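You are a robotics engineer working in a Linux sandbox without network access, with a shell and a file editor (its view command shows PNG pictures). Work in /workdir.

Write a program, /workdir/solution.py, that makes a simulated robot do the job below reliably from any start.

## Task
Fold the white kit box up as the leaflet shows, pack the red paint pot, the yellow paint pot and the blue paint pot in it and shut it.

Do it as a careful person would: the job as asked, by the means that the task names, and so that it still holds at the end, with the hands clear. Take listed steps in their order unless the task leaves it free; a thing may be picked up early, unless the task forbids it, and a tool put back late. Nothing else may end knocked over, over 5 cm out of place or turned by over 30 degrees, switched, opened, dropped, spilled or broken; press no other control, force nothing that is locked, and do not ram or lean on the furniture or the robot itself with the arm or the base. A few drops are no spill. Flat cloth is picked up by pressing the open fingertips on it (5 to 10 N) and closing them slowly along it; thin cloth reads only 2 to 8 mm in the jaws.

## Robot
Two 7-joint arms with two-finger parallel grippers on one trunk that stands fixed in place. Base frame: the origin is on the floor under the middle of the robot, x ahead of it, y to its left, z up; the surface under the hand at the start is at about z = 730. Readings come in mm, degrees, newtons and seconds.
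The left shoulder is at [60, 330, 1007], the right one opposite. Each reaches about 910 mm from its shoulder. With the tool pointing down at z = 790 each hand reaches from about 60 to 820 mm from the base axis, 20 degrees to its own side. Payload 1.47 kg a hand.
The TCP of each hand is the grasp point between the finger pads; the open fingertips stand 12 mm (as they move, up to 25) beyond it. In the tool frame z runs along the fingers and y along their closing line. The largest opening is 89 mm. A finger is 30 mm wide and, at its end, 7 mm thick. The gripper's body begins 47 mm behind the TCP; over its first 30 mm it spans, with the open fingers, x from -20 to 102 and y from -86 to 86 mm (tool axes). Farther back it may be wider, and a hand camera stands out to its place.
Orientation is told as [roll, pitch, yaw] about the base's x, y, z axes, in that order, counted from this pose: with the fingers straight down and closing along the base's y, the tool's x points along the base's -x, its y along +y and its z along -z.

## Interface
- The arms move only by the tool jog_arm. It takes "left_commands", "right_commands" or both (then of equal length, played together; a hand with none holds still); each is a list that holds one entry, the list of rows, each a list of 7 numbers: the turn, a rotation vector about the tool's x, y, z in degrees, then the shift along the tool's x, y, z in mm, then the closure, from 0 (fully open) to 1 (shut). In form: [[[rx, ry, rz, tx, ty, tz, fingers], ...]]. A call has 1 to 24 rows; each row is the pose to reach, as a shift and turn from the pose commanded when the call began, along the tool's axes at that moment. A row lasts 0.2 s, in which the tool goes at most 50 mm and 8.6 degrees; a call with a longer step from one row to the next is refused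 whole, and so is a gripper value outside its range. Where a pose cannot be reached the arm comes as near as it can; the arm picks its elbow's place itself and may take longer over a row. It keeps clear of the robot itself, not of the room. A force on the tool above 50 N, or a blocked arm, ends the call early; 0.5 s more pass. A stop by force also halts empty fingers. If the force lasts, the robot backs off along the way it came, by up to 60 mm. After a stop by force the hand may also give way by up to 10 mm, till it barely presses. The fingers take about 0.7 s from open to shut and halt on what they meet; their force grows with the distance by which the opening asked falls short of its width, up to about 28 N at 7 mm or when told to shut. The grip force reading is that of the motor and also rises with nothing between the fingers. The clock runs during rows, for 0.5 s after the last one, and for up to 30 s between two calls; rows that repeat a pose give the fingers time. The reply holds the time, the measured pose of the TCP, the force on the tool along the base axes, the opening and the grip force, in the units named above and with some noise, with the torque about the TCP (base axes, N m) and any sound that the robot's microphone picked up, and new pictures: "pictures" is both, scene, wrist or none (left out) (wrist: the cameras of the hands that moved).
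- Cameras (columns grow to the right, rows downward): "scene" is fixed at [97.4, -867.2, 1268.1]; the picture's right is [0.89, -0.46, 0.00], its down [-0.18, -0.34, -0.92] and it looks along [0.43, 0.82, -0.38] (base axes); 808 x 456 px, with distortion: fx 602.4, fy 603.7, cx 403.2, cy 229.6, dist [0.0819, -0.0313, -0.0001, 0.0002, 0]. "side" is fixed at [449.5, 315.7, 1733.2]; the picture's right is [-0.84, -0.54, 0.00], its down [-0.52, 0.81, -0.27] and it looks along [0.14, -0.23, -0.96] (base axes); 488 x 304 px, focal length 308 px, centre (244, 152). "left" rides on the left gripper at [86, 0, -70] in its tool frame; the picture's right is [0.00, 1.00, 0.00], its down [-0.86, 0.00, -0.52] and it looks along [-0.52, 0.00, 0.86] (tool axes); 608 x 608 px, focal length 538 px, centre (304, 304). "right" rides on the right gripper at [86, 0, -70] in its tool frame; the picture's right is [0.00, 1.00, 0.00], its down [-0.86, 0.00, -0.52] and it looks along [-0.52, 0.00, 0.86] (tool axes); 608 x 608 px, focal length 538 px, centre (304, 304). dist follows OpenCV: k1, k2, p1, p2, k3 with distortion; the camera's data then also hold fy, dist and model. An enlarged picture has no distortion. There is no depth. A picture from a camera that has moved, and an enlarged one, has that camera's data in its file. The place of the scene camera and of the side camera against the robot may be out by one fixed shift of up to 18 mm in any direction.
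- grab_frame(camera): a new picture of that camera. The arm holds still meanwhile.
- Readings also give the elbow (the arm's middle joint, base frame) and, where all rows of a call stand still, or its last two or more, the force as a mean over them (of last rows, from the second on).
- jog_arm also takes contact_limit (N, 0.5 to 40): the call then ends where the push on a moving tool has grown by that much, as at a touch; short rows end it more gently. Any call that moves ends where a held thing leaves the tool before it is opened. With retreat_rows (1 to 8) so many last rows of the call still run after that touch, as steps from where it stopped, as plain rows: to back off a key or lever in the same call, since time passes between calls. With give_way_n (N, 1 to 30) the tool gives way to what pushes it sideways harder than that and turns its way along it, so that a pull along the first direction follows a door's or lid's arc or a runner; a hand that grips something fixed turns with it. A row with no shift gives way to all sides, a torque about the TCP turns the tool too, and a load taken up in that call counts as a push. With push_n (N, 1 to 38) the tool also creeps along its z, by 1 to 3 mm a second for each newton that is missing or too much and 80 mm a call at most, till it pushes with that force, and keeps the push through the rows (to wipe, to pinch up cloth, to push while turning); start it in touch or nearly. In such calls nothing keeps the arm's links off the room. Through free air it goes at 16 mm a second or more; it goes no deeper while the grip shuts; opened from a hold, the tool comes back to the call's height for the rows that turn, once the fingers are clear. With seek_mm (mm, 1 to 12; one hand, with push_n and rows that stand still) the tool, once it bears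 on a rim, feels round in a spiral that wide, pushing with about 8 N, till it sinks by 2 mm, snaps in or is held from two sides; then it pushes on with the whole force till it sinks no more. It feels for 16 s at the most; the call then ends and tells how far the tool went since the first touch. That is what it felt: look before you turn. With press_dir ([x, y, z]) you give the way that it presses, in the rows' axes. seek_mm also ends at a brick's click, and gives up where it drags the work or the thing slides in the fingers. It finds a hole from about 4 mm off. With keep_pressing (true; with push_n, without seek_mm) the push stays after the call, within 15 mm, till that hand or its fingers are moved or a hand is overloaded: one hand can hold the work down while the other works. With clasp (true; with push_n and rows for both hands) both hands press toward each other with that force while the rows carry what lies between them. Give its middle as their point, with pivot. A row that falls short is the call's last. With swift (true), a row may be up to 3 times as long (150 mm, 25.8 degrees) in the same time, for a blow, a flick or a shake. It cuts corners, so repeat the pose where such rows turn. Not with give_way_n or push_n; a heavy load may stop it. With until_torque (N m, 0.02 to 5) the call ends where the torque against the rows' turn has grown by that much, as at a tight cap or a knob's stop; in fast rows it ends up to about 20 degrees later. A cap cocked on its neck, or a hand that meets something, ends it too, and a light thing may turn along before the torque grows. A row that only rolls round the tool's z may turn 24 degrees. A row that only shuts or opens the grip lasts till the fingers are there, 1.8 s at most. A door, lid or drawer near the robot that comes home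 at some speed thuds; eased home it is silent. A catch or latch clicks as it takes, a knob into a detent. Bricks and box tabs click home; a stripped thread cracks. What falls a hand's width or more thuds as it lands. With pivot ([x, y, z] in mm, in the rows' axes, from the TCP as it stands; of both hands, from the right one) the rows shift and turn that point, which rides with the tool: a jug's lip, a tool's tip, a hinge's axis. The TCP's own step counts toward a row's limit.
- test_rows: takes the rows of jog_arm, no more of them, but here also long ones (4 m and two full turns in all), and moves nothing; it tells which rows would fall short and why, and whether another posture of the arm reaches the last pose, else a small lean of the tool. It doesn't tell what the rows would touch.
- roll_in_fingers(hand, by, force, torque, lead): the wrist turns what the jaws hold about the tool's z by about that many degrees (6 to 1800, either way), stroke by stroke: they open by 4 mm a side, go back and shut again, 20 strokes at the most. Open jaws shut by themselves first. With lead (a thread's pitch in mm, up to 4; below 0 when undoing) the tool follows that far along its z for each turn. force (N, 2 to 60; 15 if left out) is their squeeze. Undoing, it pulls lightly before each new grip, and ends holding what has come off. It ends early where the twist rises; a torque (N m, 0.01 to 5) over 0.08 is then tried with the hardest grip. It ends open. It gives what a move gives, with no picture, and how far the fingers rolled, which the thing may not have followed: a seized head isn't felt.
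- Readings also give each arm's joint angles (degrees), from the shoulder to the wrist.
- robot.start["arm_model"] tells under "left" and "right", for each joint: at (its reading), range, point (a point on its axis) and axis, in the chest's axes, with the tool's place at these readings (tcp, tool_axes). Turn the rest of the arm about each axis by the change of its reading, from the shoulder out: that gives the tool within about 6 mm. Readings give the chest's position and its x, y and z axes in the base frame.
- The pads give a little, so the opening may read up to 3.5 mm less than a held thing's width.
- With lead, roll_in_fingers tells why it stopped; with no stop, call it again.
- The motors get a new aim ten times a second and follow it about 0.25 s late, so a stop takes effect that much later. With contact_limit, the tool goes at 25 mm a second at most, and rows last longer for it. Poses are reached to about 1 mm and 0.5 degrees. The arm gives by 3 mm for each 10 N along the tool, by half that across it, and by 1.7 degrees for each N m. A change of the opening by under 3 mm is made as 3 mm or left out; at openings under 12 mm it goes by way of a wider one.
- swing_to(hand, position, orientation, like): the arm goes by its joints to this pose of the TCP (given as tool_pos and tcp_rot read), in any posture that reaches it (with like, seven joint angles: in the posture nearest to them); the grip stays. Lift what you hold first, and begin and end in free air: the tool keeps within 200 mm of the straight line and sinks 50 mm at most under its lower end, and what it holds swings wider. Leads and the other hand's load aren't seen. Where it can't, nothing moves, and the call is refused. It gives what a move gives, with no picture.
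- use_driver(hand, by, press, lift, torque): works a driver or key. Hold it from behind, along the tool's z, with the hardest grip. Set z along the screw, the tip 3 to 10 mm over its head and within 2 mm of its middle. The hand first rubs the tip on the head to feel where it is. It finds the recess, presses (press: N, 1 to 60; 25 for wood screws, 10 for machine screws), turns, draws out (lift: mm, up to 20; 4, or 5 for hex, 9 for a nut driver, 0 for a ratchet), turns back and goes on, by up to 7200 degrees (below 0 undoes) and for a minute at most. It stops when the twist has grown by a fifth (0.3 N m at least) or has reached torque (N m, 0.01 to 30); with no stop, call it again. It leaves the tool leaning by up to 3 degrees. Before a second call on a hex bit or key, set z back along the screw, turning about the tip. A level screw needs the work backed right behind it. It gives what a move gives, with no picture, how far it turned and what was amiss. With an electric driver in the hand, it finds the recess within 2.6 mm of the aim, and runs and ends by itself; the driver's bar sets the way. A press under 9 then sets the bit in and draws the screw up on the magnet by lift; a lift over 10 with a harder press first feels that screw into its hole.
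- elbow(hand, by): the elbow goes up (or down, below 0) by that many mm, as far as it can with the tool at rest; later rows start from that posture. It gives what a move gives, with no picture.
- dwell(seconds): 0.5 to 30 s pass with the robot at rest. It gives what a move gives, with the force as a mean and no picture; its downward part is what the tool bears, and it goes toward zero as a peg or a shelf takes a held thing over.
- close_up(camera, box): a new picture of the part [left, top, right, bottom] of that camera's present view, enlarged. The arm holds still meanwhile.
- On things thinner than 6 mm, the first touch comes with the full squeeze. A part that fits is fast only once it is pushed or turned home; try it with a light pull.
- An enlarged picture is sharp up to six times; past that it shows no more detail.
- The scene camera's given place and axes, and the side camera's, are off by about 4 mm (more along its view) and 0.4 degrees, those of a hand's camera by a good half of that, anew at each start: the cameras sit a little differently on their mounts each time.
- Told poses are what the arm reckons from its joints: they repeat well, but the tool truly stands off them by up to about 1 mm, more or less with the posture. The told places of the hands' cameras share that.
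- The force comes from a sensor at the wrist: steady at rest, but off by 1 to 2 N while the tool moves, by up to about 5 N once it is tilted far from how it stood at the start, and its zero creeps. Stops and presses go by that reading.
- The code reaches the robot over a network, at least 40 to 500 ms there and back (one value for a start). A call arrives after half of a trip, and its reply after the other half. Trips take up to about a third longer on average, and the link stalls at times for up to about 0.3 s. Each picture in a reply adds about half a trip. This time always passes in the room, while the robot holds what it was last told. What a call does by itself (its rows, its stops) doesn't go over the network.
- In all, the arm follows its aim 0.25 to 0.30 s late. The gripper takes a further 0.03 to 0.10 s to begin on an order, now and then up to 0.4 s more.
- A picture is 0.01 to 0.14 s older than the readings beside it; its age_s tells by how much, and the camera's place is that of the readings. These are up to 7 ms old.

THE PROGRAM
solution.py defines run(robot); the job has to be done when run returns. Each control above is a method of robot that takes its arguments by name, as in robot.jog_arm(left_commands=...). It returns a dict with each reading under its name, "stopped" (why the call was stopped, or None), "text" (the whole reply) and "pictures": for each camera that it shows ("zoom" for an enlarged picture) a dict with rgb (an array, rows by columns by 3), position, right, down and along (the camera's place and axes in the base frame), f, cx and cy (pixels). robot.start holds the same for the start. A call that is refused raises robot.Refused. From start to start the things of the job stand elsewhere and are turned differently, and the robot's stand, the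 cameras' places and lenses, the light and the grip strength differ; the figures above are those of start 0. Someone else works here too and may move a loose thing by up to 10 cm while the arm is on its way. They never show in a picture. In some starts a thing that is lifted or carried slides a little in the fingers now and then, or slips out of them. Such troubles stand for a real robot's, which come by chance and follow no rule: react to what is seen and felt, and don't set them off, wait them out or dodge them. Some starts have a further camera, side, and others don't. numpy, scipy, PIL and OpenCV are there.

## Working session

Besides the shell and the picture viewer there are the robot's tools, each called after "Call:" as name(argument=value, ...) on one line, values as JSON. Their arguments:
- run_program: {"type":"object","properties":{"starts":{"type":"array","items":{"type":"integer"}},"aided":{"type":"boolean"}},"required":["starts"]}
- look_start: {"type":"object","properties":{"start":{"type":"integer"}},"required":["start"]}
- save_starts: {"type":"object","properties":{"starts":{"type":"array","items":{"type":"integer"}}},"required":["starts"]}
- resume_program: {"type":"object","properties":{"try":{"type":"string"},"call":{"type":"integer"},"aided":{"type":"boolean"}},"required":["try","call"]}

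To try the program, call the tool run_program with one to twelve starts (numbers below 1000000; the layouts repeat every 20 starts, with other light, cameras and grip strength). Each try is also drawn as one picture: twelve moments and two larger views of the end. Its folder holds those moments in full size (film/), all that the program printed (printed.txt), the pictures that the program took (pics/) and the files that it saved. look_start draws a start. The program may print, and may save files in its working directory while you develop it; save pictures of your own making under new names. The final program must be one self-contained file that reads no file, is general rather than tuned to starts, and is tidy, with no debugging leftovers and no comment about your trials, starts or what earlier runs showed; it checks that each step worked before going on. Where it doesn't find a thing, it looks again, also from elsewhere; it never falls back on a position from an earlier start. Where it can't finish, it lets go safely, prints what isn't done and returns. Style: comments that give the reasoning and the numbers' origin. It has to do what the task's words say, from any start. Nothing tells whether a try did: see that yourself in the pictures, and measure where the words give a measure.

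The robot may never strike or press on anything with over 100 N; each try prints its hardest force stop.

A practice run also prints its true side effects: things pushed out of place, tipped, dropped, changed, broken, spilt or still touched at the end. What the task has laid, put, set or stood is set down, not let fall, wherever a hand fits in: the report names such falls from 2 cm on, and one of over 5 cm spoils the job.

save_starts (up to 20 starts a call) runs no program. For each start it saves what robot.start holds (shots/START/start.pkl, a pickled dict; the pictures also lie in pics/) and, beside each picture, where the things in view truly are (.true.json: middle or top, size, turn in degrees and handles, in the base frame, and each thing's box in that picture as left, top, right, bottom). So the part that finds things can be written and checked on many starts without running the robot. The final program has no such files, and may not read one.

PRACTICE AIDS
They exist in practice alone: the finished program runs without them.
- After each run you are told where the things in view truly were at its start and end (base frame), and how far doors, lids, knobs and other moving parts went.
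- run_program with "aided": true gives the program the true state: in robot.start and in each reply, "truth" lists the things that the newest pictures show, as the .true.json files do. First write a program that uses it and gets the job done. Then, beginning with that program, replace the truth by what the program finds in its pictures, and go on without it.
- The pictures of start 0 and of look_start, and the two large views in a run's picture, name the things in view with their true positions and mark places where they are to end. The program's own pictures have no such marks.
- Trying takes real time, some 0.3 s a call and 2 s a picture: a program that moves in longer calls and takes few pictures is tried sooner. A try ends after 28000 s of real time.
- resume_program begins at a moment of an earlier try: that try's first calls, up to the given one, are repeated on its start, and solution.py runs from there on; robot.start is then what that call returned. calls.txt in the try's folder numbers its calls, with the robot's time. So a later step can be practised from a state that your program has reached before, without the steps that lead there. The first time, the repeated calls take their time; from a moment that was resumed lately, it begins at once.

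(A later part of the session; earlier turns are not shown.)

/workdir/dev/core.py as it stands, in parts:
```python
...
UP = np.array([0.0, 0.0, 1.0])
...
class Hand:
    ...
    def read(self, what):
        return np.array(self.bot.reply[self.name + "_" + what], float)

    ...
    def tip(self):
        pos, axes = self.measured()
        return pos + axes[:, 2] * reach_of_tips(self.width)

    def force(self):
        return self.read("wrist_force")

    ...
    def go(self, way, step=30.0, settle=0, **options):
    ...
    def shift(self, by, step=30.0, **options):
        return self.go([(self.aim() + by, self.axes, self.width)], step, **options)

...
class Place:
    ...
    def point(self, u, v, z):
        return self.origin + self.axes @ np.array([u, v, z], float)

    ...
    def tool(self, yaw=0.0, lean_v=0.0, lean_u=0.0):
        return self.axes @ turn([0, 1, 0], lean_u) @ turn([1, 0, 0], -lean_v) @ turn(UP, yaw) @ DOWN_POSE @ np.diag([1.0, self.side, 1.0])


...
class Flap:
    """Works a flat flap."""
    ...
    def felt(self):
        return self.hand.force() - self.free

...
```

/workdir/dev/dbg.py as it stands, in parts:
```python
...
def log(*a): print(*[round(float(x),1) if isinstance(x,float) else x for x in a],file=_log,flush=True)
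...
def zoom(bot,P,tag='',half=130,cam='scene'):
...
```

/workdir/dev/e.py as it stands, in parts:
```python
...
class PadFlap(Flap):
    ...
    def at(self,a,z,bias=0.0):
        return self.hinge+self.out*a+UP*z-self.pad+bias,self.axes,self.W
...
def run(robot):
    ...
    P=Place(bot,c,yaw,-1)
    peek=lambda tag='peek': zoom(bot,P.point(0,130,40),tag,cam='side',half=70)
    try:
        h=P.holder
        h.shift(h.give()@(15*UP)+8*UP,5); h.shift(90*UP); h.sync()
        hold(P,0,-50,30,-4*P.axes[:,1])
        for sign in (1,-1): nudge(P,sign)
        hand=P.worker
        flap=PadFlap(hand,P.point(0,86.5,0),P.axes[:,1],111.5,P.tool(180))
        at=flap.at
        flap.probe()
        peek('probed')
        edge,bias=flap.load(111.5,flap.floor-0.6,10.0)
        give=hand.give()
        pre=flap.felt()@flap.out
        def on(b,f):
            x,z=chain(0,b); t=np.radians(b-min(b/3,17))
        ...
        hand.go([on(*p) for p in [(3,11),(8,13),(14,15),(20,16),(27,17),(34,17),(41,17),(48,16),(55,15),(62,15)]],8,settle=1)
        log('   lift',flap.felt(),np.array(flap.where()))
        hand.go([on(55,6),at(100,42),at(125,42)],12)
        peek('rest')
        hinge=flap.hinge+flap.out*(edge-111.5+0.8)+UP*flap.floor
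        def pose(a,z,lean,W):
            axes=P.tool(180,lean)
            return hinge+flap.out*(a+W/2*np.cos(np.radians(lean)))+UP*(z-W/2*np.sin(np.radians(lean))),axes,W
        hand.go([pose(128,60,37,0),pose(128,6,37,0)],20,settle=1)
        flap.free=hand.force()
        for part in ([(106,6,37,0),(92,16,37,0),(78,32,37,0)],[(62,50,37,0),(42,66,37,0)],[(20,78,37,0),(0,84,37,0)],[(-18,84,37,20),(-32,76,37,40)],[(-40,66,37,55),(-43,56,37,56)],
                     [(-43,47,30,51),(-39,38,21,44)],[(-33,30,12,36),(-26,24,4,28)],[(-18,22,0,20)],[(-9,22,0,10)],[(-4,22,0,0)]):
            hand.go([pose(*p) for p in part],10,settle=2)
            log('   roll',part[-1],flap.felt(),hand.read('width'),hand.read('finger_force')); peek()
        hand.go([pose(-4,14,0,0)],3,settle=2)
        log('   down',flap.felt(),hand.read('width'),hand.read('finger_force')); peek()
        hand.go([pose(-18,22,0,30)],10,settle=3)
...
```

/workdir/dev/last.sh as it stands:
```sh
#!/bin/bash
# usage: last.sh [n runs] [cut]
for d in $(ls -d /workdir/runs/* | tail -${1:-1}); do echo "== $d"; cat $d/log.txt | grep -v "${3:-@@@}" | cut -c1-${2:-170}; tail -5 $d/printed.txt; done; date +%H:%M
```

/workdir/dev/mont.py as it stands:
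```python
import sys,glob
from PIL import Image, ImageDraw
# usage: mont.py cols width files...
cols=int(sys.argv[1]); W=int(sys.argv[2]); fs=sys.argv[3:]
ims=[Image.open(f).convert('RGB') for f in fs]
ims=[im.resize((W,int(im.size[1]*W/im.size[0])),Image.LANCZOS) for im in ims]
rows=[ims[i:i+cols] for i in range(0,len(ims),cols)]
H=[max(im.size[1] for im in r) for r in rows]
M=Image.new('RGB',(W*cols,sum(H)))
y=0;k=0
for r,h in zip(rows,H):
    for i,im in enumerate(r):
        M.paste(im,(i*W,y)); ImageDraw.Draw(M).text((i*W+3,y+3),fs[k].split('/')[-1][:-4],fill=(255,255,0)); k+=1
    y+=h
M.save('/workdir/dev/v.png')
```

Call:
resume_program(try="021_start6", call=90, aided=true)

```text
start 6: the program ran to its end; ended at 233 s after 27 calls; force stops 0; side effects: kit box is still touched; picture: runs/027_start6/film.png
truly, at the start (base frame, mm): white kit box middle [645.0, 262.0, 731.0], turned -5.0 degrees; red paint pot middle [518.0, -146.0, 744.0], turned -106.0 degrees; white kit box inside top [645.0, 264.0, 733.0], turned -5.0 degrees; yellow paint pot middle [766.0, 5.0, 744.0], turned 95.0 degrees; blue paint pot middle [657.0, -31.0, 744.0], turned 48.0 degrees; white kit box left side middle [522.0, 273.0, 731.0], turned to 0.0 degrees (shut 90.0, open 0.0); white kit box left front ear middle [513.0, 161.0, 731.0], turned to -0.0 degrees (shut 90.0, open 0.0); white kit box inner wall middle [630.0, 90.0, 731.0], turned to -0.0 degrees (shut 90.0, open 0.0); white kit box left back ear middle [533.0, 385.0, 731.0], turned to 0.0 degrees (shut 90.0, open 0.0); white kit box wall top middle [632.0, 120.0, 731.0], turned to -0.0 degrees (shut 90.0, open 0.0); white kit box front wall middle [635.0, 149.0, 731.0], turned to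 -0.0 degrees (shut 90.0, open 0.0); white kit box left lid wing middle [553.0, 496.0, 731.0], turned to 0.0 degrees (shut 90.0, open 0.0)
truly, at the end (base frame, mm): white kit box middle [574.0, 211.0, 731.0], turned 0.0 degrees; red paint pot middle [518.0, -146.0, 744.0], turned -106.0 degrees; white kit box inside top [574.0, 213.0, 733.0], turned 0.0 degrees; yellow paint pot middle [766.0, 5.0, 744.0], turned 95.0 degrees; blue paint pot middle [657.0, -31.0, 744.0], turned 48.0 degrees; white kit box wall top middle [573.0, 68.0, 732.0], turned to -0.0 degrees (shut 90.0, open 0.0); white kit box front wall middle [573.0, 98.0, 732.0], turned to -0.0 degrees (shut 90.0, open 0.0); white kit box inner wall middle [573.0, 38.0, 732.0], turned to 0.0 degrees (shut 90.0, open 0.0); white kit box back wall middle [575.0, 324.0, 731.0], turned to 0.2 degrees (shut 90.0, open 0.0); white kit box left back ear middle [505.0, 295.0, 760.0], turned to 89.1 degrees (shut 90.0, open 0.0); white kit box right back ear middle [645.0, 293.0, 761.0], turned to 92.3 degrees (shut 90.0, open 0.0); white kit box left front ear middle [504.0, 131.0, 760.0], turned to 95.4 degrees (shut 90.0, open 0.0); white kit box right front ear middle [644.0, 128.0, 761.0], turned to 90.8 degrees (shut 90.0, open 0.0); white kit box left side middle [475.0, 212.0, 758.0], turned to 85.0 degrees (shut 90.0, open 0.0); white kit box right side middle [673.0, 210.0, 758.0], turned to 83.9 degrees (shut 90.0, open 0.0); white kit box lid middle [575.0, 432.0, 732.0], turned to -0.2 degrees (shut 90.0, open 0.0)
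truly, parts that move: white kit box left side turns from 90 (shut) to 0 (open) degrees: 0 at the start, 0 to 91.8 on the way, 85 at the end; white kit box left front ear turns from 90 (shut) to 0 (open) degrees: -0 at the start, -0 to 95.4 on the way, 95.4 at the end; white kit box inner wall turns from 90 (shut) to 0 (open) degrees: -0 at the start, -0 to -0 on the way, 0 at the end; white kit box left back ear turns from 90 (shut) to 0 (open) degrees: 0 at the start, 0 to 89.2 on the way, 89.1 at the end; white kit box wall top turns from 90 (shut) to 0 (open) degrees: -0 at the start, -0 to -0 on the way, -0 at the end; white kit box front wall turns from 90 (shut) to 0 (open) degrees: -0 at the start, -0 to 0.1 on the way, -0 at the end; white kit box left lid wing turns from 90 (shut) to 0 (open) degrees: 0 at the start, 0 to 0.1 on the way, 0.1 at the end; white kit box back wall turns from 90 (shut) to 0 (open) degrees: 0.1 at the start, 0 to 0.2 on the way, 0.2 at the end
```

```bash
cd /workdir; dev/last.sh
```

```text
== /workdir/runs/027_start6
TRUTH  call 0 ([575.0, 212.0, 731.0], 0.0, 0) LS=74 RS=72 LBE=89 LFE=95 RBE=92 RFE=91
   lean 0.0
   press [-1.   0.3  3.3]
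   press [ 1.3  3.  26.3]
   lean 40.0
   nudge [ 6.9 -0.1  1.9]
   lean 0.0
   nudge [-1.4  0.  -0.5]
   floor -0.1 [-0.4  0.3  1.7]
TRUTH probed call 18 ([574.0, 211.0, 731.0], 0.0, 0) LS=85 RS=84 LBE=89 LFE=95 RBE=92 RFE=91
   load [ 0.4 -0.5  2.3] [-0.   0.9]
   load [-0.4 -2.7  4.1] [-1.4  1. ]
   load [ 0.8 -2.2  3.2] [-8.3  2. ]
   load [ 0.1 -0.2 -0.1] [-15.1   3.1]
   load [-0.1 -0.2 -0.3] [-18.6   3.1]
   load [ 0.  -0.4 -0.2] [-21.3   3. ]
   load [ 0.2 -0.4  0.5] [-24.3   2.5]
TROUBLE no edge
15:46
```

```bash
cd /workdir; for r in 023 024 025 027; do echo $r; grep '^right' runs/${r}_start6/rec.txt | tail -n +7 | head -9 | awk '{printf "aim %.1f %.1f %.1f tip %.1f %.1f %.1f f %.1f %.1f %.1f\n",$2,$3,$4,$5,$6,$7,$8,$9,$10}'; done; cat runs/027_start6/printed.txt | tail -5; cat start0/pics/000_left.json | head -30
```

```text
023
aim 575.0 68.9 822.1 tip 574.7 68.2 822.4 f -0.2 -0.5 0.0
aim 575.0 68.9 740.1 tip 573.5 68.3 740.3 f -0.5 -0.3 -0.1
aim 575.0 68.9 732.6 tip 574.0 68.2 734.5 f -1.1 -0.6 2.4
aim 575.0 46.9 740.1 tip 573.8 45.9 740.5 f -0.3 -0.3 -0.2
aim 575.0 55.4 731.8 tip 574.2 54.0 732.1 f -1.0 -2.8 -0.2
aim 573.7 60.2 732.8 tip 574.3 54.8 732.3 f -0.8 -7.1 -0.2
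aim 573.5 74.9 783.5 tip 572.2 73.9 783.9 f -0.4 -0.4 -0.2
aim 572.1 89.8 792.2 tip 571.2 88.6 792.7 f -0.2 -0.5 -0.3
aim 575.0 40.4 752.1 tip 574.4 39.0 752.8 f -0.2 -0.5 0.0
024
aim 575.0 68.9 822.1 tip 574.7 68.2 822.4 f -0.2 -0.5 0.0
aim 575.0 68.9 740.1 tip 573.5 68.3 740.3 f -0.5 -0.3 -0.1
aim 575.0 68.9 732.6 tip 574.0 68.2 734.5 f -1.1 -0.6 2.4
aim 575.0 46.9 740.1 tip 573.8 45.9 740.5 f -0.3 -0.3 -0.2
aim 575.0 55.4 731.8 tip 574.2 54.0 732.1 f -1.0 -2.8 -0.2
aim 573.3 61.9 733.2 tip 574.4 55.1 732.4 f -0.3 -8.8 -0.1
aim 571.7 69.4 749.8 tip 574.1 59.0 750.4 f 0.5 -12.6 1.9
aim 570.3 78.3 763.8 tip 574.2 69.4 766.8 f 1.8 -10.7 3.9
aim 569.5 89.8 772.7 tip 574.0 83.8 778.6 f 2.6 -8.1 6.6
025
aim 575.0 68.9 822.1 tip 573.6 69.1 822.2 f -0.4 -0.3 0.0
aim 575.0 68.9 740.1 tip 574.7 67.7 741.1 f -0.5 -0.3 -0.2
aim 575.0 68.9 732.6 tip 574.2 67.8 734.6 f -1.5 -0.5 2.5
aim 575.0 46.9 740.1 tip 574.0 45.7 740.6 f -0.3 -0.2 -0.1
aim 575.0 55.4 731.9 tip 574.1 54.7 733.6 f -0.9 -0.8 1.6
aim 575.0 58.4 731.9 tip 574.6 56.1 734.1 f -1.1 -2.4 2.8
aim 573.2 65.2 733.3 tip 572.2 63.8 734.8 f 0.3 -1.6 2.0
aim 573.2 68.2 733.3 tip 571.9 66.5 734.4 f 0.2 -1.8 2.0
aim 573.2 71.2 733.3 tip 572.0 69.7 734.5 f -0.8 -1.7 2.4
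027
aim 575.0 68.9 822.1 tip 574.0 69.3 822.9 f -0.7 0.4 0.3
aim 575.0 68.9 740.1 tip 574.1 67.6 740.5 f -0.3 -0.2 0.0
aim 575.0 68.9 732.6 tip 574.2 68.0 734.7 f -0.7 0.1 1.7
aim 575.0 46.9 740.1 tip 574.3 45.4 740.7 f -0.4 -0.2 -0.1
aim 575.0 46.9 731.4 tip 574.1 45.5 731.9 f -0.4 -0.3 0.1
aim 575.0 55.4 731.4 tip 574.0 54.0 733.0 f 0.1 -0.7 2.3
aim 575.0 58.4 731.4 tip 574.4 55.4 733.1 f -0.7 -2.9 4.1
aim 573.4 64.7 732.8 tip 573.2 62.3 734.1 f 0.5 -2.4 3.2
aim 572.4 71.1 734.6 tip 572.0 69.1 735.2 f -0.2 -0.4 -0.1
{"position": [384.2, 253.7, 1038.3], "right": [0.0002, 1.0, 0.0005], "down": [0.8557, -0.0004, 0.5175], "along": [0.5175, 0.0003, -0.8557], "f": 537.7, "cx": 304.0, "cy": 304.0, "age_s": 0.045}
```

```bash
cd /workdir
python - <<'EOF'
s=open('/workdir/dev/e.py').read()
s=s.replace("flap=PadFlap(hand,P.point(0,86.5,0),P.axes[:,1],111.5,P.tool(180))","flap=Flap(hand,P.point(0,86.5,0),P.axes[:,1],111.5,P.tool(90))")
s=s.replace("hand.go([pose(128,60,37,0),pose(128,6,37,0)],20,settle=1)","hand.go([at(125,60),pose(128,60,37,0),pose(128,6,37,0)],20,settle=1)")
open('/workdir/dev/e.py','w').write(s)
EOF
cat dev/dbg.py dev/core.py dev/e.py > solution.py
```

```text
(no output)
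```

Call:
resume_program(try="021_start6", call=90, aided=true)

```text
start 6: the program ran to its end; ended at 258 s after 49 calls; force stops 0; side effects: kit box is still touched; kit box inner is still touched; picture: runs/028_start6/film.png
truly, at the start (base frame, mm): white kit box middle [645.0, 262.0, 731.0], turned -5.0 degrees; red paint pot middle [518.0, -146.0, 744.0], turned -106.0 degrees; white kit box inside top [645.0, 264.0, 733.0], turned -5.0 degrees; yellow paint pot middle [766.0, 5.0, 744.0], turned 95.0 degrees; blue paint pot middle [657.0, -31.0, 744.0], turned 48.0 degrees; white kit box left side middle [522.0, 273.0, 731.0], turned to 0.0 degrees (shut 90.0, open 0.0); white kit box left front ear middle [513.0, 161.0, 731.0], turned to -0.0 degrees (shut 90.0, open 0.0); white kit box inner wall middle [630.0, 90.0, 731.0], turned to -0.0 degrees (shut 90.0, open 0.0); white kit box left back ear middle [533.0, 385.0, 731.0], turned to 0.0 degrees (shut 90.0, open 0.0); white kit box wall top middle [632.0, 120.0, 731.0], turned to -0.0 degrees (shut 90.0, open 0.0); white kit box front wall middle [635.0, 149.0, 731.0], turned to -0.0 degrees (shut 90.0, open 0.0); white kit box left lid wing middle [553.0, 496.0, 731.0], turned to 0.0 degrees (shut 90.0, open 0.0)
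truly, at the end (base frame, mm): white kit box middle [575.0, 212.0, 731.0], turned 0.0 degrees; red paint pot middle [518.0, -146.0, 744.0], turned -106.0 degrees; white kit box inside top [575.0, 214.0, 733.0], turned 0.0 degrees; yellow paint pot middle [766.0, 5.0, 744.0], turned 95.0 degrees; blue paint pot middle [657.0, -31.0, 744.0], turned 48.0 degrees; white kit box wall top middle [575.0, 127.0, 787.0], turned to 43.8 degrees (shut 90.0, open 0.0); white kit box inner wall middle [575.0, 139.0, 765.0], turned to 115.4 degrees (shut 90.0, open 0.0); white kit box front wall middle [575.0, 125.0, 758.0], turned to 89.4 degrees (shut 90.0, open 0.0); white kit box back wall middle [574.0, 325.0, 732.0], turned to 0.3 degrees (shut 90.0, open 0.0); white kit box left front ear middle [507.0, 128.0, 759.0], turned to 89.5 degrees (shut 90.0, open 0.0); white kit box left back ear middle [506.0, 295.0, 759.0], turned to 89.1 degrees (shut 90.0, open 0.0); white kit box right back ear middle [643.0, 295.0, 759.0], turned to 92.2 degrees (shut 90.0, open 0.0); white kit box right front ear middle [644.0, 129.0, 759.0], turned to 89.5 degrees (shut 90.0, open 0.0); white kit box left side middle [477.0, 212.0, 758.0], turned to 87.6 degrees (shut 90.0, open 0.0); white kit box right side middle [672.0, 213.0, 758.0], turned to 87.6 degrees (shut 90.0, open 0.0); white kit box lid middle [573.0, 433.0, 732.0], turned to -0.3 degrees (shut 90.0, open 0.0)
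truly, parts that move: white kit box left side turns from 90 (shut) to 0 (open) degrees: 0 at the start, 0 to 91.2 on the way, 87.6 at the end; white kit box left front ear turns from 90 (shut) to 0 (open) degrees: -0 at the start, -0 to 100.5 on the way, 89.5 at the end; white kit box inner wall turns from 90 (shut) to 0 (open) degrees: -0 at the start, -0 to 124.2 on the way, 115.4 at the end; white kit box left back ear turns from 90 (shut) to 0 (open) degrees: 0 at the start, 0 to 89.2 on the way, 89.1 at the end; white kit box wall top turns from 90 (shut) to 0 (open) degrees: -0 at the start, -0 to 58.4 on the way, 43.8 at the end; white kit box front wall turns from 90 (shut) to 0 (open) degrees: -0 at the start, -0.1 to 91.1 on the way, 89.4 at the end; white kit box left lid wing turns from 90 (shut) to 0 (open) degrees: 0 at the start, 0 to 0.1 on the way, 0.1 at the end; white kit box back wall turns from 90 (shut) to 0 (open) degrees: 0.1 at the start, 0 to 0.3 on the way, 0.3 at the end
```

```bash
cd /workdir; dev/last.sh
```

```text
== /workdir/runs/028_start6
TRUTH  call 0 ([575.0, 212.0, 731.0], 0.0, 0) LS=74 RS=72 LBE=89 LFE=95 RBE=92 RFE=91
   lean 0.0
   press [-1.   0.3  3.3]
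   press [ 1.3  3.  26.3]
   lean 40.0
   nudge [7.1 0.1 2. ]
   lean 0.0
   nudge [-1.5 -0.5 -0.4]
   floor 0.2 [-0.2 -0.8  3. ]
TRUTH probed call 18 ([574.0, 211.0, 731.0], 0.0, 0) LS=85 RS=84 LBE=89 LFE=95 RBE=92 RFE=91
   load [-0.3 -2.5 -0.1] [-0.  0.]
   load [ -0.5 -10.3   1.1] [-0.1  0.1]
   lift [ 1.2 -7.8  6.9] [83.2 48.3]
TRUTH rest call 24 ([574.0, 211.0, 731.0], 0.0, 0) LS=85 RS=84 LBE=89 LFE=95 RBE=92 RFE=91 WT=4 IW=19
   roll (78, 32, 37, 0) [ 0.4 -5.7  5.9] 0.0 18.6
TRUTH peek call 27 ([575.0, 213.0, 731.0], 0.0, 0) LS=85 RS=84 LBE=89 LFE=95 RBE=92 RFE=91 WT=16 IW=54
   roll (42, 66, 37, 0) [ 0.6 -3.   0.2] 0.0 18.8
TRUTH peek call 29 ([575.0, 213.0, 731.0], 0.0, 0) LS=85 RS=84 LBE=89 LFE=95 RBE=92 RFE=91 FW=25 WT=18 IW=63
   roll (0, 84, 37, 0) [ 0.4 -1.8  0.8] 0.0 18.5
TRUTH peek call 31 ([575.0, 213.0, 731.0], 0.0, 0) LS=85 RS=84 LBE=89 LFE=95 RBE=92 RFE=91 FW=63 WT=15 IW=54
   roll (-32, 76, 37, 40) [ 1.1 -0.7  2.5] 39.7 0.4
TRUTH peek call 33 ([575.0, 213.0, 731.0], 0.0, 0) LS=85 RS=84 LBE=89 LFE=95 RBE=92 RFE=93 FW=91 WT=12 IW=48
   roll (-43, 56, 37, 56) [-0.2 -2.1  3.6] 55.7 1.6
TRUTH peek call 35 ([575.0, 213.0, 731.0], 0.0, 0) LS=85 RS=84 LBE=89 LFE=100 RBE=92 RFE=98 FW=91 WT=20 IW=72
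   roll (-39, 38, 21, 44) [ 0.3 -0.2  3.5] 44.0 0.4
TRUTH peek call 37 ([575.0, 213.0, 731.0], 0.0, 0) LS=85 RS=84 LBE=89 LFE=95 RBE=92 RFE=92 FW=91 WT=19 IW=100
   roll (-26, 24, 4, 28) [1.1 3.2 7. ] 31.7 9.2
TRUTH peek call 39 ([575.0, 213.0, 731.0], 0.0, 0) LS=85 RS=84 LBE=89 LFE=90 RBE=92 RFE=90 FW=90 WT=22 IW=116
   roll (-18, 22, 0, 20) [0.7 4.  5.9] 25.6 12.8
TRUTH peek call 41 ([575.0, 212.0, 731.0], 0.0, 0) LS=86 RS=86 LBE=89 LFE=90 RBE=92 RFE=90 FW=90 WT=29 IW=119
   roll (-9, 22, 0, 10) [1.8 3.4 6. ] 16.8 13.9
TRUTH peek call 43 ([575.0, 212.0, 731.0], 0.0, 0) LS=87 RS=87 LBE=89 LFE=90 RBE=92 RFE=90 FW=90 WT=39 IW=124
   roll (-4, 22, 0, 0) [-0.5 -0.2  5.6] 11.2 20.2
TRUTH peek call 45 ([575.0, 212.0, 731.0], 0.0, 0) LS=87 RS=87 LBE=89 LFE=90 RBE=92 RFE=90 FW=90 WT=52 IW=124
   down [-4.9 -4.8 15.4] 9.1 24.8
TRUTH peek call 47 ([575.0, 212.0, 731.0], 0.0, 0) LS=88 RS=88 LBE=89 LFE=90 RBE=92 RFE=90 FW=90 WT=58 IW=121
TRUTH open call 49 ([575.0, 212.0, 731.0], 0.0, 0) LS=88 RS=88 LBE=89 LFE=90 RBE=92 RFE=90 FW=89 WT=44 IW=115
15:49
```

```bash
cd /workdir
python - <<'EOF'
s=open('/workdir/dev/e.py').read()
i=s.index("        hand.go([pose(128,60,37,0)") if "        hand.go([pose(128,60,37,0)" in s else s.index("        hand.go([at(125,60),pose(128")
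s=s[:i]+'''        hinge=hinge+35*P.axes[:,0]
        hand.go([at(125,60),pose(128,60,37,0),pose(128,6,37,0)],20,settle=1)
        flap.free=hand.force()
        for part in ([(106,6,37,0),(92,16,37,0),(78,32,37,0),(62,50,37,0),(42,66,37,0),(20,78,37,0),(0,84,37,0),(-18,84,37,20),(-32,76,37,40)],[(-40,66,37,55),(-43,56,37,56),
                     (-43,47,30,51),(-39,38,21,44),(-33,30,12,36),(-26,26,4,28),(-18,26,0,20)]):
            hand.go([pose(*p) for p in part],10,settle=1)
            log('   roll',part[-1],flap.felt(),hand.read('width'),hand.read('finger_force')); peek()
        axes=P.tool(180,0,-45)
        mid=hinge-3.5*flap.out
        hand.go([(mid+33*UP,P.tool(180,0,-20),14.0),(mid+42*UP,axes,14.0)],10,settle=1)
        log('   leant',flap.felt(),hand.read('width'),hand.read('finger_force')); peek()
        hand.go([(mid+42*UP,axes,0.0)],10,settle=3)
        flap.free=hand.force()
        for k in range(12):
            hand.shift(-4*UP,4,settle=1)
            log('   down',flap.felt(),hand.tip()-mid,hand.read('moment'),hand.read('width'),hand.read('finger_force')); peek()
            if flap.felt()[2]>34 or hand.tip()[2]-mid[2]<17: break
        zoom(bot,mid+40*UP)
        hand.go([(hand.tip()+5*UP,axes,40.0)],10,settle=3)
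        peek('open')
    except Trouble as e:
        log('TROUBLE',e)
'''
open('/workdir/dev/e.py','w').write(s)
EOF
cat dev/dbg.py dev/core.py dev/e.py > solution.py
```

```text
(no output)
```

Call:
resume_program(try="021_start6", call=90, aided=true)

```text
start 6: the program ran to its end; ended at 264 s after 59 calls; force stops 0; side effects: kit box is still touched; kit box inner is still touched; picture: runs/029_start6/film.png
truly, at the start (base frame, mm): white kit box middle [645.0, 262.0, 731.0], turned -5.0 degrees; red paint pot middle [518.0, -146.0, 744.0], turned -106.0 degrees; white kit box inside top [645.0, 264.0, 733.0], turned -5.0 degrees; yellow paint pot middle [766.0, 5.0, 744.0], turned 95.0 degrees; blue paint pot middle [657.0, -31.0, 744.0], turned 48.0 degrees; white kit box left side middle [522.0, 273.0, 731.0], turned to 0.0 degrees (shut 90.0, open 0.0); white kit box left front ear middle [513.0, 161.0, 731.0], turned to -0.0 degrees (shut 90.0, open 0.0); white kit box inner wall middle [630.0, 90.0, 731.0], turned to -0.0 degrees (shut 90.0, open 0.0); white kit box left back ear middle [533.0, 385.0, 731.0], turned to 0.0 degrees (shut 90.0, open 0.0); white kit box wall top middle [632.0, 120.0, 731.0], turned to -0.0 degrees (shut 90.0, open 0.0); white kit box front wall middle [635.0, 149.0, 731.0], turned to -0.0 degrees (shut 90.0, open 0.0); white kit box left lid wing middle [553.0, 496.0, 731.0], turned to 0.0 degrees (shut 90.0, open 0.0)
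truly, at the end (base frame, mm): white kit box middle [575.0, 211.0, 731.0], turned 0.0 degrees; red paint pot middle [518.0, -146.0, 744.0], turned -106.0 degrees; white kit box inside top [575.0, 212.0, 733.0], turned 0.0 degrees; yellow paint pot middle [766.0, 5.0, 744.0], turned 95.0 degrees; blue paint pot middle [657.0, -31.0, 744.0], turned 48.0 degrees; white kit box wall top middle [575.0, 126.0, 787.0], turned to 51.9 degrees (shut 90.0, open 0.0); white kit box inner wall middle [575.0, 139.0, 765.0], turned to 104.0 degrees (shut 90.0, open 0.0); white kit box front wall middle [575.0, 124.0, 758.0], turned to 88.6 degrees (shut 90.0, open 0.0); white kit box right front ear middle [644.0, 128.0, 759.0], turned to 89.4 degrees (shut 90.0, open 0.0); white kit box back wall middle [575.0, 324.0, 732.0], turned to 0.3 degrees (shut 90.0, open 0.0); white kit box left back ear middle [506.0, 294.0, 759.0], turned to 89.1 degrees (shut 90.0, open 0.0); white kit box right back ear middle [643.0, 293.0, 759.0], turned to 92.2 degrees (shut 90.0, open 0.0); white kit box left front ear middle [507.0, 127.0, 759.0], turned to 89.5 degrees (shut 90.0, open 0.0); white kit box left side middle [477.0, 210.0, 758.0], turned to 87.6 degrees (shut 90.0, open 0.0); white kit box right side middle [673.0, 211.0, 758.0], turned to 87.6 degrees (shut 90.0, open 0.0); white kit box lid middle [574.0, 432.0, 732.0], turned to -0.3 degrees (shut 90.0, open 0.0)
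truly, parts that move: white kit box left side turns from 90 (shut) to 0 (open) degrees: 0 at the start, 0 to 91.2 on the way, 87.6 at the end; white kit box left front ear turns from 90 (shut) to 0 (open) degrees: -0 at the start, -0 to 95.4 on the way, 89.5 at the end; white kit box inner wall turns from 90 (shut) to 0 (open) degrees: -0 at the start, -0 to 123 on the way, 104 at the end; white kit box left back ear turns from 90 (shut) to 0 (open) degrees: 0 at the start, 0 to 89.2 on the way, 89.1 at the end; white kit box wall top turns from 90 (shut) to 0 (open) degrees: -0 at the start, -0 to 61.1 on the way, 51.9 at the end; white kit box front wall turns from 90 (shut) to 0 (open) degrees: -0 at the start, -0.1 to 90.8 on the way, 88.6 at the end; white kit box left lid wing turns from 90 (shut) to 0 (open) degrees: 0 at the start, 0 to 0.1 on the way, 0.1 at the end; white kit box back wall turns from 90 (shut) to 0 (open) degrees: 0.1 at the start, 0 to 0.3 on the way, 0.3 at the end
```

```bash
cd /workdir; dev/last.sh
```

```text
== /workdir/runs/029_start6
TRUTH  call 0 ([575.0, 212.0, 731.0], 0.0, 0) LS=74 RS=72 LBE=89 LFE=95 RBE=92 RFE=91
   lean 0.0
   press [-1.   0.3  3.3]
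   press [ 1.3  3.  26.3]
   lean 40.0
   nudge [7.1 0.1 2. ]
   lean 0.0
   nudge [-1.5 -0.5 -0.4]
   floor 0.2 [-0.2 -0.8  3. ]
TRUTH probed call 18 ([574.0, 211.0, 731.0], 0.0, 0) LS=85 RS=84 LBE=89 LFE=95 RBE=92 RFE=91
   load [-0.3 -2.5 -0.1] [-0.  0.]
   load [ -0.5 -10.3   1.1] [-0.1  0.1]
   lift [ 1.2 -7.8  6.9] [83.2 48.3]
TRUTH rest call 24 ([574.0, 211.0, 731.0], 0.0, 0) LS=85 RS=84 LBE=89 LFE=95 RBE=92 RFE=91 WT=4 IW=19
   roll (-32, 76, 37, 40) [ 0.1 -1.9  3.2] 40.0 0.7
TRUTH peek call 28 ([574.0, 211.0, 731.0], 0.0, 0) LS=85 RS=84 LBE=89 LFE=95 RBE=92 RFE=94 FW=91 WT=17 IW=42
   roll (-18, 26, 0, 20) [2.6 2.9 3.6] 27.5 15.8
TRUTH peek call 30 ([574.0, 211.0, 731.0], 0.0, 0) LS=85 RS=85 LBE=89 LFE=90 RBE=92 RFE=89 FW=89 WT=38 IW=107
   leant [ 0.   2.7 -4.4] 17.3 7.9
TRUTH peek call 32 ([573.0, 210.0, 731.0], -1.0, 0) LS=87 RS=87 LBE=89 LFE=90 RBE=92 RFE=90 FW=90 WT=44 IW=119
   down [-1.3 -1.   4.6] [-2.7 -1.5 38.1] [ 0.   0.1 -0.2] 9.6 17.0
TRUTH peek call 35 ([574.0, 210.0, 731.0], 0.0, 0) LS=88 RS=88 LBE=89 LFE=90 RBE=92 RFE=90 FW=90 WT=56 IW=122
   down [-3.8 -3.7 10.6] [-2.3 -1.5 37.9] [-0.1  0.1 -0.1] 9.1 16.5
TRUTH peek call 37 ([574.0, 210.0, 731.0], 0.0, 0) LS=88 RS=88 LBE=89 LFE=90 RBE=92 RFE=90 FW=90 WT=58 IW=121
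   down [-6.3 -5.3 16. ] [-2.  -1.3 37.8] [-0.2  0.1 -0.1] 9.1 16.8
TRUTH peek call 39 ([575.0, 210.0, 731.0], 0.0, 0) LS=88 RS=88 LBE=89 LFE=90 RBE=92 RFE=90 FW=90 WT=58 IW=121
   down [-7.2 -6.5 20.6] [-1.7 -1.3 37.7] [-0.2  0.1 -0.1] 9.1 16.3
TRUTH peek call 41 ([575.0, 211.0, 731.0], 0.0, 0) LS=88 RS=88 LBE=89 LFE=90 RBE=92 RFE=90 FW=90 WT=59 IW=120
   down [-9.2 -7.8 24.4] [-1.4 -1.1 37.5] [-0.3 -0.1 -0.1] 9.1 16.7
TRUTH peek call 43 ([575.0, 211.0, 731.0], 0.0, 0) LS=88 RS=88 LBE=89 LFE=90 RBE=92 RFE=90 FW=90 WT=60 IW=120
   down [-8.1 -7.4 27.1] [-0.2 -1.  35.7] [-0.3 -0.1 -0.1] 9.1 16.9
TRUTH peek call 45 ([575.0, 211.0, 731.0], 0.0, 0) LS=88 RS=88 LBE=89 LFE=90 RBE=92 RFE=90 FW=90 WT=60 IW=119
   down [-6.7 -7.1 27.8] [ 1.3 -1.  33. ] [-0.3 -0.2 -0. ] 9.1 17.3
TRUTH peek call 47 ([575.0, 211.0, 731.0], 0.0, 0) LS=88 RS=88 LBE=89 LFE=90 RBE=92 RFE=90 FW=90 WT=60 IW=119
   down [-4.5 -6.1 28.8] [ 2.1 -1.  30.6] [-0.3 -0.2 -0. ] 9.1 16.9
TRUTH peek call 49 ([575.0, 211.0, 731.0], 0.0, 0) LS=88 RS=88 LBE=89 LFE=90 RBE=92 RFE=90 FW=90 WT=60 IW=119
   down [-3.5 -6.6 29.3] [ 3.3 -0.9 27.3] [-0.3 -0.2 -0. ] 9.1 17.1
TRUTH peek call 51 ([575.0, 211.0, 731.0], 0.0, 0) LS=88 RS=88 LBE=89 LFE=90 RBE=92 RFE=90 FW=90 WT=61 IW=119
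   down [-3.3 -6.7 30.9] [ 3.9 -0.8 24.9] [-0.3 -0.1  0. ] 9.1 17.4
TRUTH peek call 53 ([575.0, 211.0, 731.0], 0.0, 0) LS=88 RS=88 LBE=89 LFE=90 RBE=92 RFE=90 FW=90 WT=61 IW=119
   down [-3.7 -7.1 35. ] [ 4.1 -1.1 23.2] [-0.3  0.2  0. ] 9.6 17.3
TRUTH peek call 55 ([575.0, 211.0, 731.0], 0.0, 0) LS=88 RS=88 LBE=89 LFE=90 RBE=92 RFE=90 FW=90 WT=61 IW=118
TRUTH  call 57 ([575.0, 211.0, 731.0], 0.0, 0) LS=88 RS=88 LBE=89 LFE=90 RBE=92 RFE=90 FW=90 WT=61 IW=118
TRUTH open call 59 ([575.0, 211.0, 731.0], 0.0, 0) LS=88 RS=88 LBE=89 LFE=90 RBE=92 RFE=89 FW=89 WT=52 IW=104
15:54
```

```bash
cd /workdir
python - <<'EOF'
s=open('/workdir/dev/e.py').read()
i=s.index("        hand.go([(mid+33*UP")
s=s[:i]+'''        hand.go([(mid+30*UP,P.tool(180,0,-20),20.0),(mid+28*UP,axes,20.0)],10,settle=1)
        log('   leant',flap.felt(),hand.read('width'),hand.read('finger_force')); peek()
        hand.go([(mid+28*UP,axes,0.0)],10,settle=5)
        log('   shut',flap.felt(),hand.read('width'),hand.read('finger_force')); peek()
        hand.go([(mid+28*UP,axes,7.0)],10,settle=3)
        log('   light',flap.felt(),hand.read('width'),hand.read('finger_force')); peek()
        flap.free=hand.force()
        for k in range(12):
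            hand.shift(-4*UP,4,settle=1)
            log('   down',flap.felt(),hand.tip()-mid,hand.read('moment'),hand.read('width'),hand.read('finger_force')); peek()
            if flap.felt()[2]>37 or hand.tip()[2]-mid[2]<15: break
        zoom(bot,mid+40*UP)
        hand.go([(hand.tip()+5*UP,axes,40.0)],10,settle=3)
        peek('open')
    except Trouble as e:
        log('TROUBLE',e)
'''
open('/workdir/dev/e.py','w').write(s)
EOF
cat dev/dbg.py dev/core.py dev/e.py > solution.py
```

```text
(no output)
```

Call:
resume_program(try="021_start6", call=90, aided=true)

```text
start 6: the program ran to its end; ended at 264 s after 57 calls; force stops 1, the hardest at 50 N; side effects: kit box is still touched; kit box front is still touched; kit box roll is still touched; kit box inner is still touched; picture: runs/030_start6/film.png
truly, at the start (base frame, mm): white kit box middle [645.0, 262.0, 731.0], turned -5.0 degrees; red paint pot middle [518.0, -146.0, 744.0], turned -106.0 degrees; white kit box inside top [645.0, 264.0, 733.0], turned -5.0 degrees; yellow paint pot middle [766.0, 5.0, 744.0], turned 95.0 degrees; blue paint pot middle [657.0, -31.0, 744.0], turned 48.0 degrees; white kit box left side middle [522.0, 273.0, 731.0], turned to 0.0 degrees (shut 90.0, open 0.0); white kit box left front ear middle [513.0, 161.0, 731.0], turned to -0.0 degrees (shut 90.0, open 0.0); white kit box inner wall middle [630.0, 90.0, 731.0], turned to -0.0 degrees (shut 90.0, open 0.0); white kit box left back ear middle [533.0, 385.0, 731.0], turned to 0.0 degrees (shut 90.0, open 0.0); white kit box wall top middle [632.0, 120.0, 731.0], turned to -0.0 degrees (shut 90.0, open 0.0); white kit box front wall middle [635.0, 149.0, 731.0], turned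 to -0.0 degrees (shut 90.0, open 0.0); white kit box left lid wing middle [553.0, 496.0, 731.0], turned to 0.0 degrees (shut 90.0, open 0.0)
truly, at the end (base frame, mm): white kit box middle [574.0, 212.0, 731.0], turned 0.0 degrees; red paint pot middle [518.0, -146.0, 744.0], turned -106.0 degrees; white kit box inside top [575.0, 213.0, 733.0], turned 0.0 degrees; yellow paint pot middle [766.0, 5.0, 744.0], turned 95.0 degrees; blue paint pot middle [657.0, -31.0, 744.0], turned 48.0 degrees; white kit box inner wall middle [574.0, 131.0, 759.0], turned to 95.0 degrees (shut 90.0, open 0.0); white kit box front wall middle [574.0, 125.0, 758.0], turned to 89.6 degrees (shut 90.0, open 0.0); white kit box wall top middle [574.0, 128.0, 785.0], turned to 85.5 degrees (shut 90.0, open 0.0); white kit box right front ear middle [642.0, 128.0, 759.0], turned to 89.6 degrees (shut 90.0, open 0.0); white kit box back wall middle [575.0, 325.0, 732.0], turned to 0.2 degrees (shut 90.0, open 0.0); white kit box left back ear middle [507.0, 295.0, 758.0], turned to 89.1 degrees (shut 90.0, open 0.0); white kit box right back ear middle [642.0, 294.0, 758.0], turned to 92.2 degrees (shut 90.0, open 0.0); white kit box left front ear middle [507.0, 128.0, 758.0], turned to 89.6 degrees (shut 90.0, open 0.0); white kit box left side middle [478.0, 212.0, 758.0], turned to 89.1 degrees (shut 90.0, open 0.0); white kit box right side middle [671.0, 211.0, 758.0], turned to 89.1 degrees (shut 90.0, open 0.0); white kit box lid middle [575.0, 433.0, 732.0], turned to -0.2 degrees (shut 90.0, open 0.0)
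truly, parts that move: white kit box left side turns from 90 (shut) to 0 (open) degrees: 0 at the start, 0 to 91.2 on the way, 89.1 at the end; white kit box left front ear turns from 90 (shut) to 0 (open) degrees: -0 at the start, -0 to 96.5 on the way, 89.6 at the end; white kit box inner wall turns from 90 (shut) to 0 (open) degrees: -0 at the start, -0 to 121.9 on the way, 95 at the end; white kit box left back ear turns from 90 (shut) to 0 (open) degrees: 0 at the start, 0 to 89.2 on the way, 89.1 at the end; white kit box wall top turns from 90 (shut) to 0 (open) degrees: -0 at the start, -0 to 85.5 on the way, 85.5 at the end; white kit box front wall turns from 90 (shut) to 0 (open) degrees: -0 at the start, -0.1 to 90.9 on the way, 89.6 at the end; white kit box left lid wing turns from 90 (shut) to 0 (open) degrees: 0 at the start, 0 to 0.1 on the way, 0.1 at the end; white kit box back wall turns from 90 (shut) to 0 (open) degrees: 0.1 at the start, 0 to 0.3 on the way, 0.2 at the end
```

```bash
cd /workdir; dev/last.sh | tail -n +14
```

```text
   lift [ 1.6 -7.9  7.3] [83.5 48.2]
TRUTH rest call 24 ([574.0, 212.0, 731.0], 0.0, 0) LS=85 RS=84 LBE=89 LFE=95 RBE=92 RFE=91 WT=4 IW=19
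   roll (-32, 76, 37, 40) [-0.7 -2.3  2.9] 39.7 0.3
TRUTH peek call 28 ([574.0, 211.0, 731.0], 0.0, 0) LS=85 RS=84 LBE=89 LFE=96 RBE=92 RFE=95 FW=91 WT=17 IW=42
   roll (-18, 26, 0, 20) [4.3 4.  4.2] 26.9 13.5
TRUTH peek call 30 ([574.0, 211.0, 731.0], 0.0, 0) LS=85 RS=85 LBE=89 LFE=90 RBE=92 RFE=89 FW=89 WT=38 IW=106
   leant [-0.1  3.3  8.1] 21.6 3.0
TRUTH peek call 32 ([574.0, 211.0, 731.0], 0.0, 0) LS=86 RS=86 LBE=89 LFE=90 RBE=92 RFE=90 FW=89 WT=45 IW=113
   shut [-2.1 -1.2  5.1] 9.1 22.5
TRUTH peek call 34 ([574.0, 211.0, 731.0], 0.0, 0) LS=88 RS=88 LBE=89 LFE=90 RBE=92 RFE=90 FW=90 WT=57 IW=122
   light [-1.5 -0.5  4. ] 9.9 5.8
TRUTH peek call 36 ([574.0, 211.0, 731.0], 0.0, 0) LS=88 RS=88 LBE=89 LFE=90 RBE=92 RFE=90 FW=90 WT=58 IW=120
   down [-1.4 -1.1  3.9] [-1.1 -0.6 29.4] [-0.  -0.  -0.1] 9.6 5.4
TRUTH peek call 38 ([574.0, 211.0, 731.0], 0.0, 0) LS=88 RS=88 LBE=89 LFE=90 RBE=92 RFE=90 FW=90 WT=59 IW=120
   down [ 0.6 -0.7  3.9] [-0.3 -1.  25.9] [-0.  -0.1 -0.1] 9.6 5.0
TRUTH peek call 40 ([574.0, 211.0, 731.0], 0.0, 0) LS=88 RS=88 LBE=89 LFE=90 RBE=92 RFE=90 FW=90 WT=59 IW=120
   down [ 2.2 -0.2  4.6] [ 0.2 -0.8 22.5] [ 0.  -0.1 -0.1] 9.6 4.3
TRUTH peek call 42 ([574.0, 211.0, 731.0], 0.0, 0) LS=88 RS=88 LBE=89 LFE=90 RBE=92 RFE=90 FW=90 WT=60 IW=120
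   down [ 0.8 -1.1  8.4] [ 0.1 -0.8 20.9] [-0.1  0.3 -0.1] 9.1 5.3
TRUTH peek call 44 ([574.0, 211.0, 731.0], 0.0, 0) LS=88 RS=88 LBE=89 LFE=90 RBE=92 RFE=90 FW=90 WT=60 IW=119
   down [-1.1 -2.6 13.1] [-0.3 -0.9 20. ] [-0.1  0.5 -0.1] 9.1 4.9
TRUTH peek call 46 ([574.0, 211.0, 731.0], 0.0, 0) LS=88 RS=88 LBE=89 LFE=90 RBE=92 RFE=90 FW=90 WT=61 IW=119
   down [-3.1 -4.3 17.8] [-0.2 -0.8 19.4] [-0.1  0.7 -0.1] 9.1 4.7
TRUTH peek call 48 ([574.0, 211.0, 731.0], 0.0, 0) LS=88 RS=88 LBE=89 LFE=90 RBE=92 RFE=90 FW=90 WT=63 IW=116
   down [-4.8 -5.6 22.3] [-0.1 -0.5 18.5] [-0.2  0.9 -0.1] 9.6 6.2
TRUTH peek call 50 ([574.0, 211.0, 731.0], 0.0, 0) LS=88 RS=88 LBE=89 LFE=90 RBE=92 RFE=90 FW=90 WT=70 IW=109
  NOTE heard: click, click
   down [-6.8 -7.4 26.8] [ 0.1 -0.3 17.3] [-0.2  1.  -0.2] 9.6 6.6
TRUTH peek call 52 ([574.0, 211.0, 731.0], 0.0, 0) LS=89 RS=89 LBE=89 LFE=90 RBE=92 RFE=90 FW=90 WT=80 IW=99
   down [-9.2 -9.1 32.2] [ 0.1 -0.1 17. ] [-0.3  1.2 -0.2] 9.9 6.6
TRUTH peek call 54 ([574.0, 211.0, 731.0], 0.0, 0) LS=89 RS=89 LBE=89 LFE=90 RBE=92 RFE=90 FW=90 WT=80 IW=99
   down [-11.5  -9.9  35.6] [ 0.  -0.1 16.4] [-0.4  1.5 -0.2] 9.9 7.5
TRUTH peek call 56 ([574.0, 211.0, 731.0], 0.0, 0) LS=89 RS=89 LBE=89 LFE=90 RBE=92 RFE=90 FW=90 WT=84 IW=95
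  NOTE stops so far: 1, the hardest at 50 N
  NOTE stopped in row 2 (right hand): the force on the tool passed its limit at 50 N (the readings are from after the stop); the commanded pose is now the measured one
TROUBLE stopped in row 2 (right hand): the force on the tool passed its limit at 50 N (the readings are from after the stop); the commanded pose is now the measured one
15:59
```

```bash
cd /workdir
cp dev/e.py dev/e_front.py; ls runs/030_start6/pics | tail -8; tail -12 runs/030_start6/calls.txt; python dev/mont.py 2 800 $(ls runs/030_start6/pics/*zoom.png | tail -2)
```

```text
172_zoom.json
172_zoom.png
174_zoom.json
174_zoom.png
176_zoom.json
176_zoom.png
178_zoom.json
178_zoom.png
136 257.3 s close_up
137 258.3 s jog_arm
138 258.4 s close_up
139 259.5 s jog_arm
140 259.6 s close_up
141 260.6 s jog_arm
142 260.7 s close_up
143 261.8 s jog_arm
144 261.9 s close_up
145 262.9 s jog_arm
146 263.0 s close_up
147 264.1 s jog_arm
```

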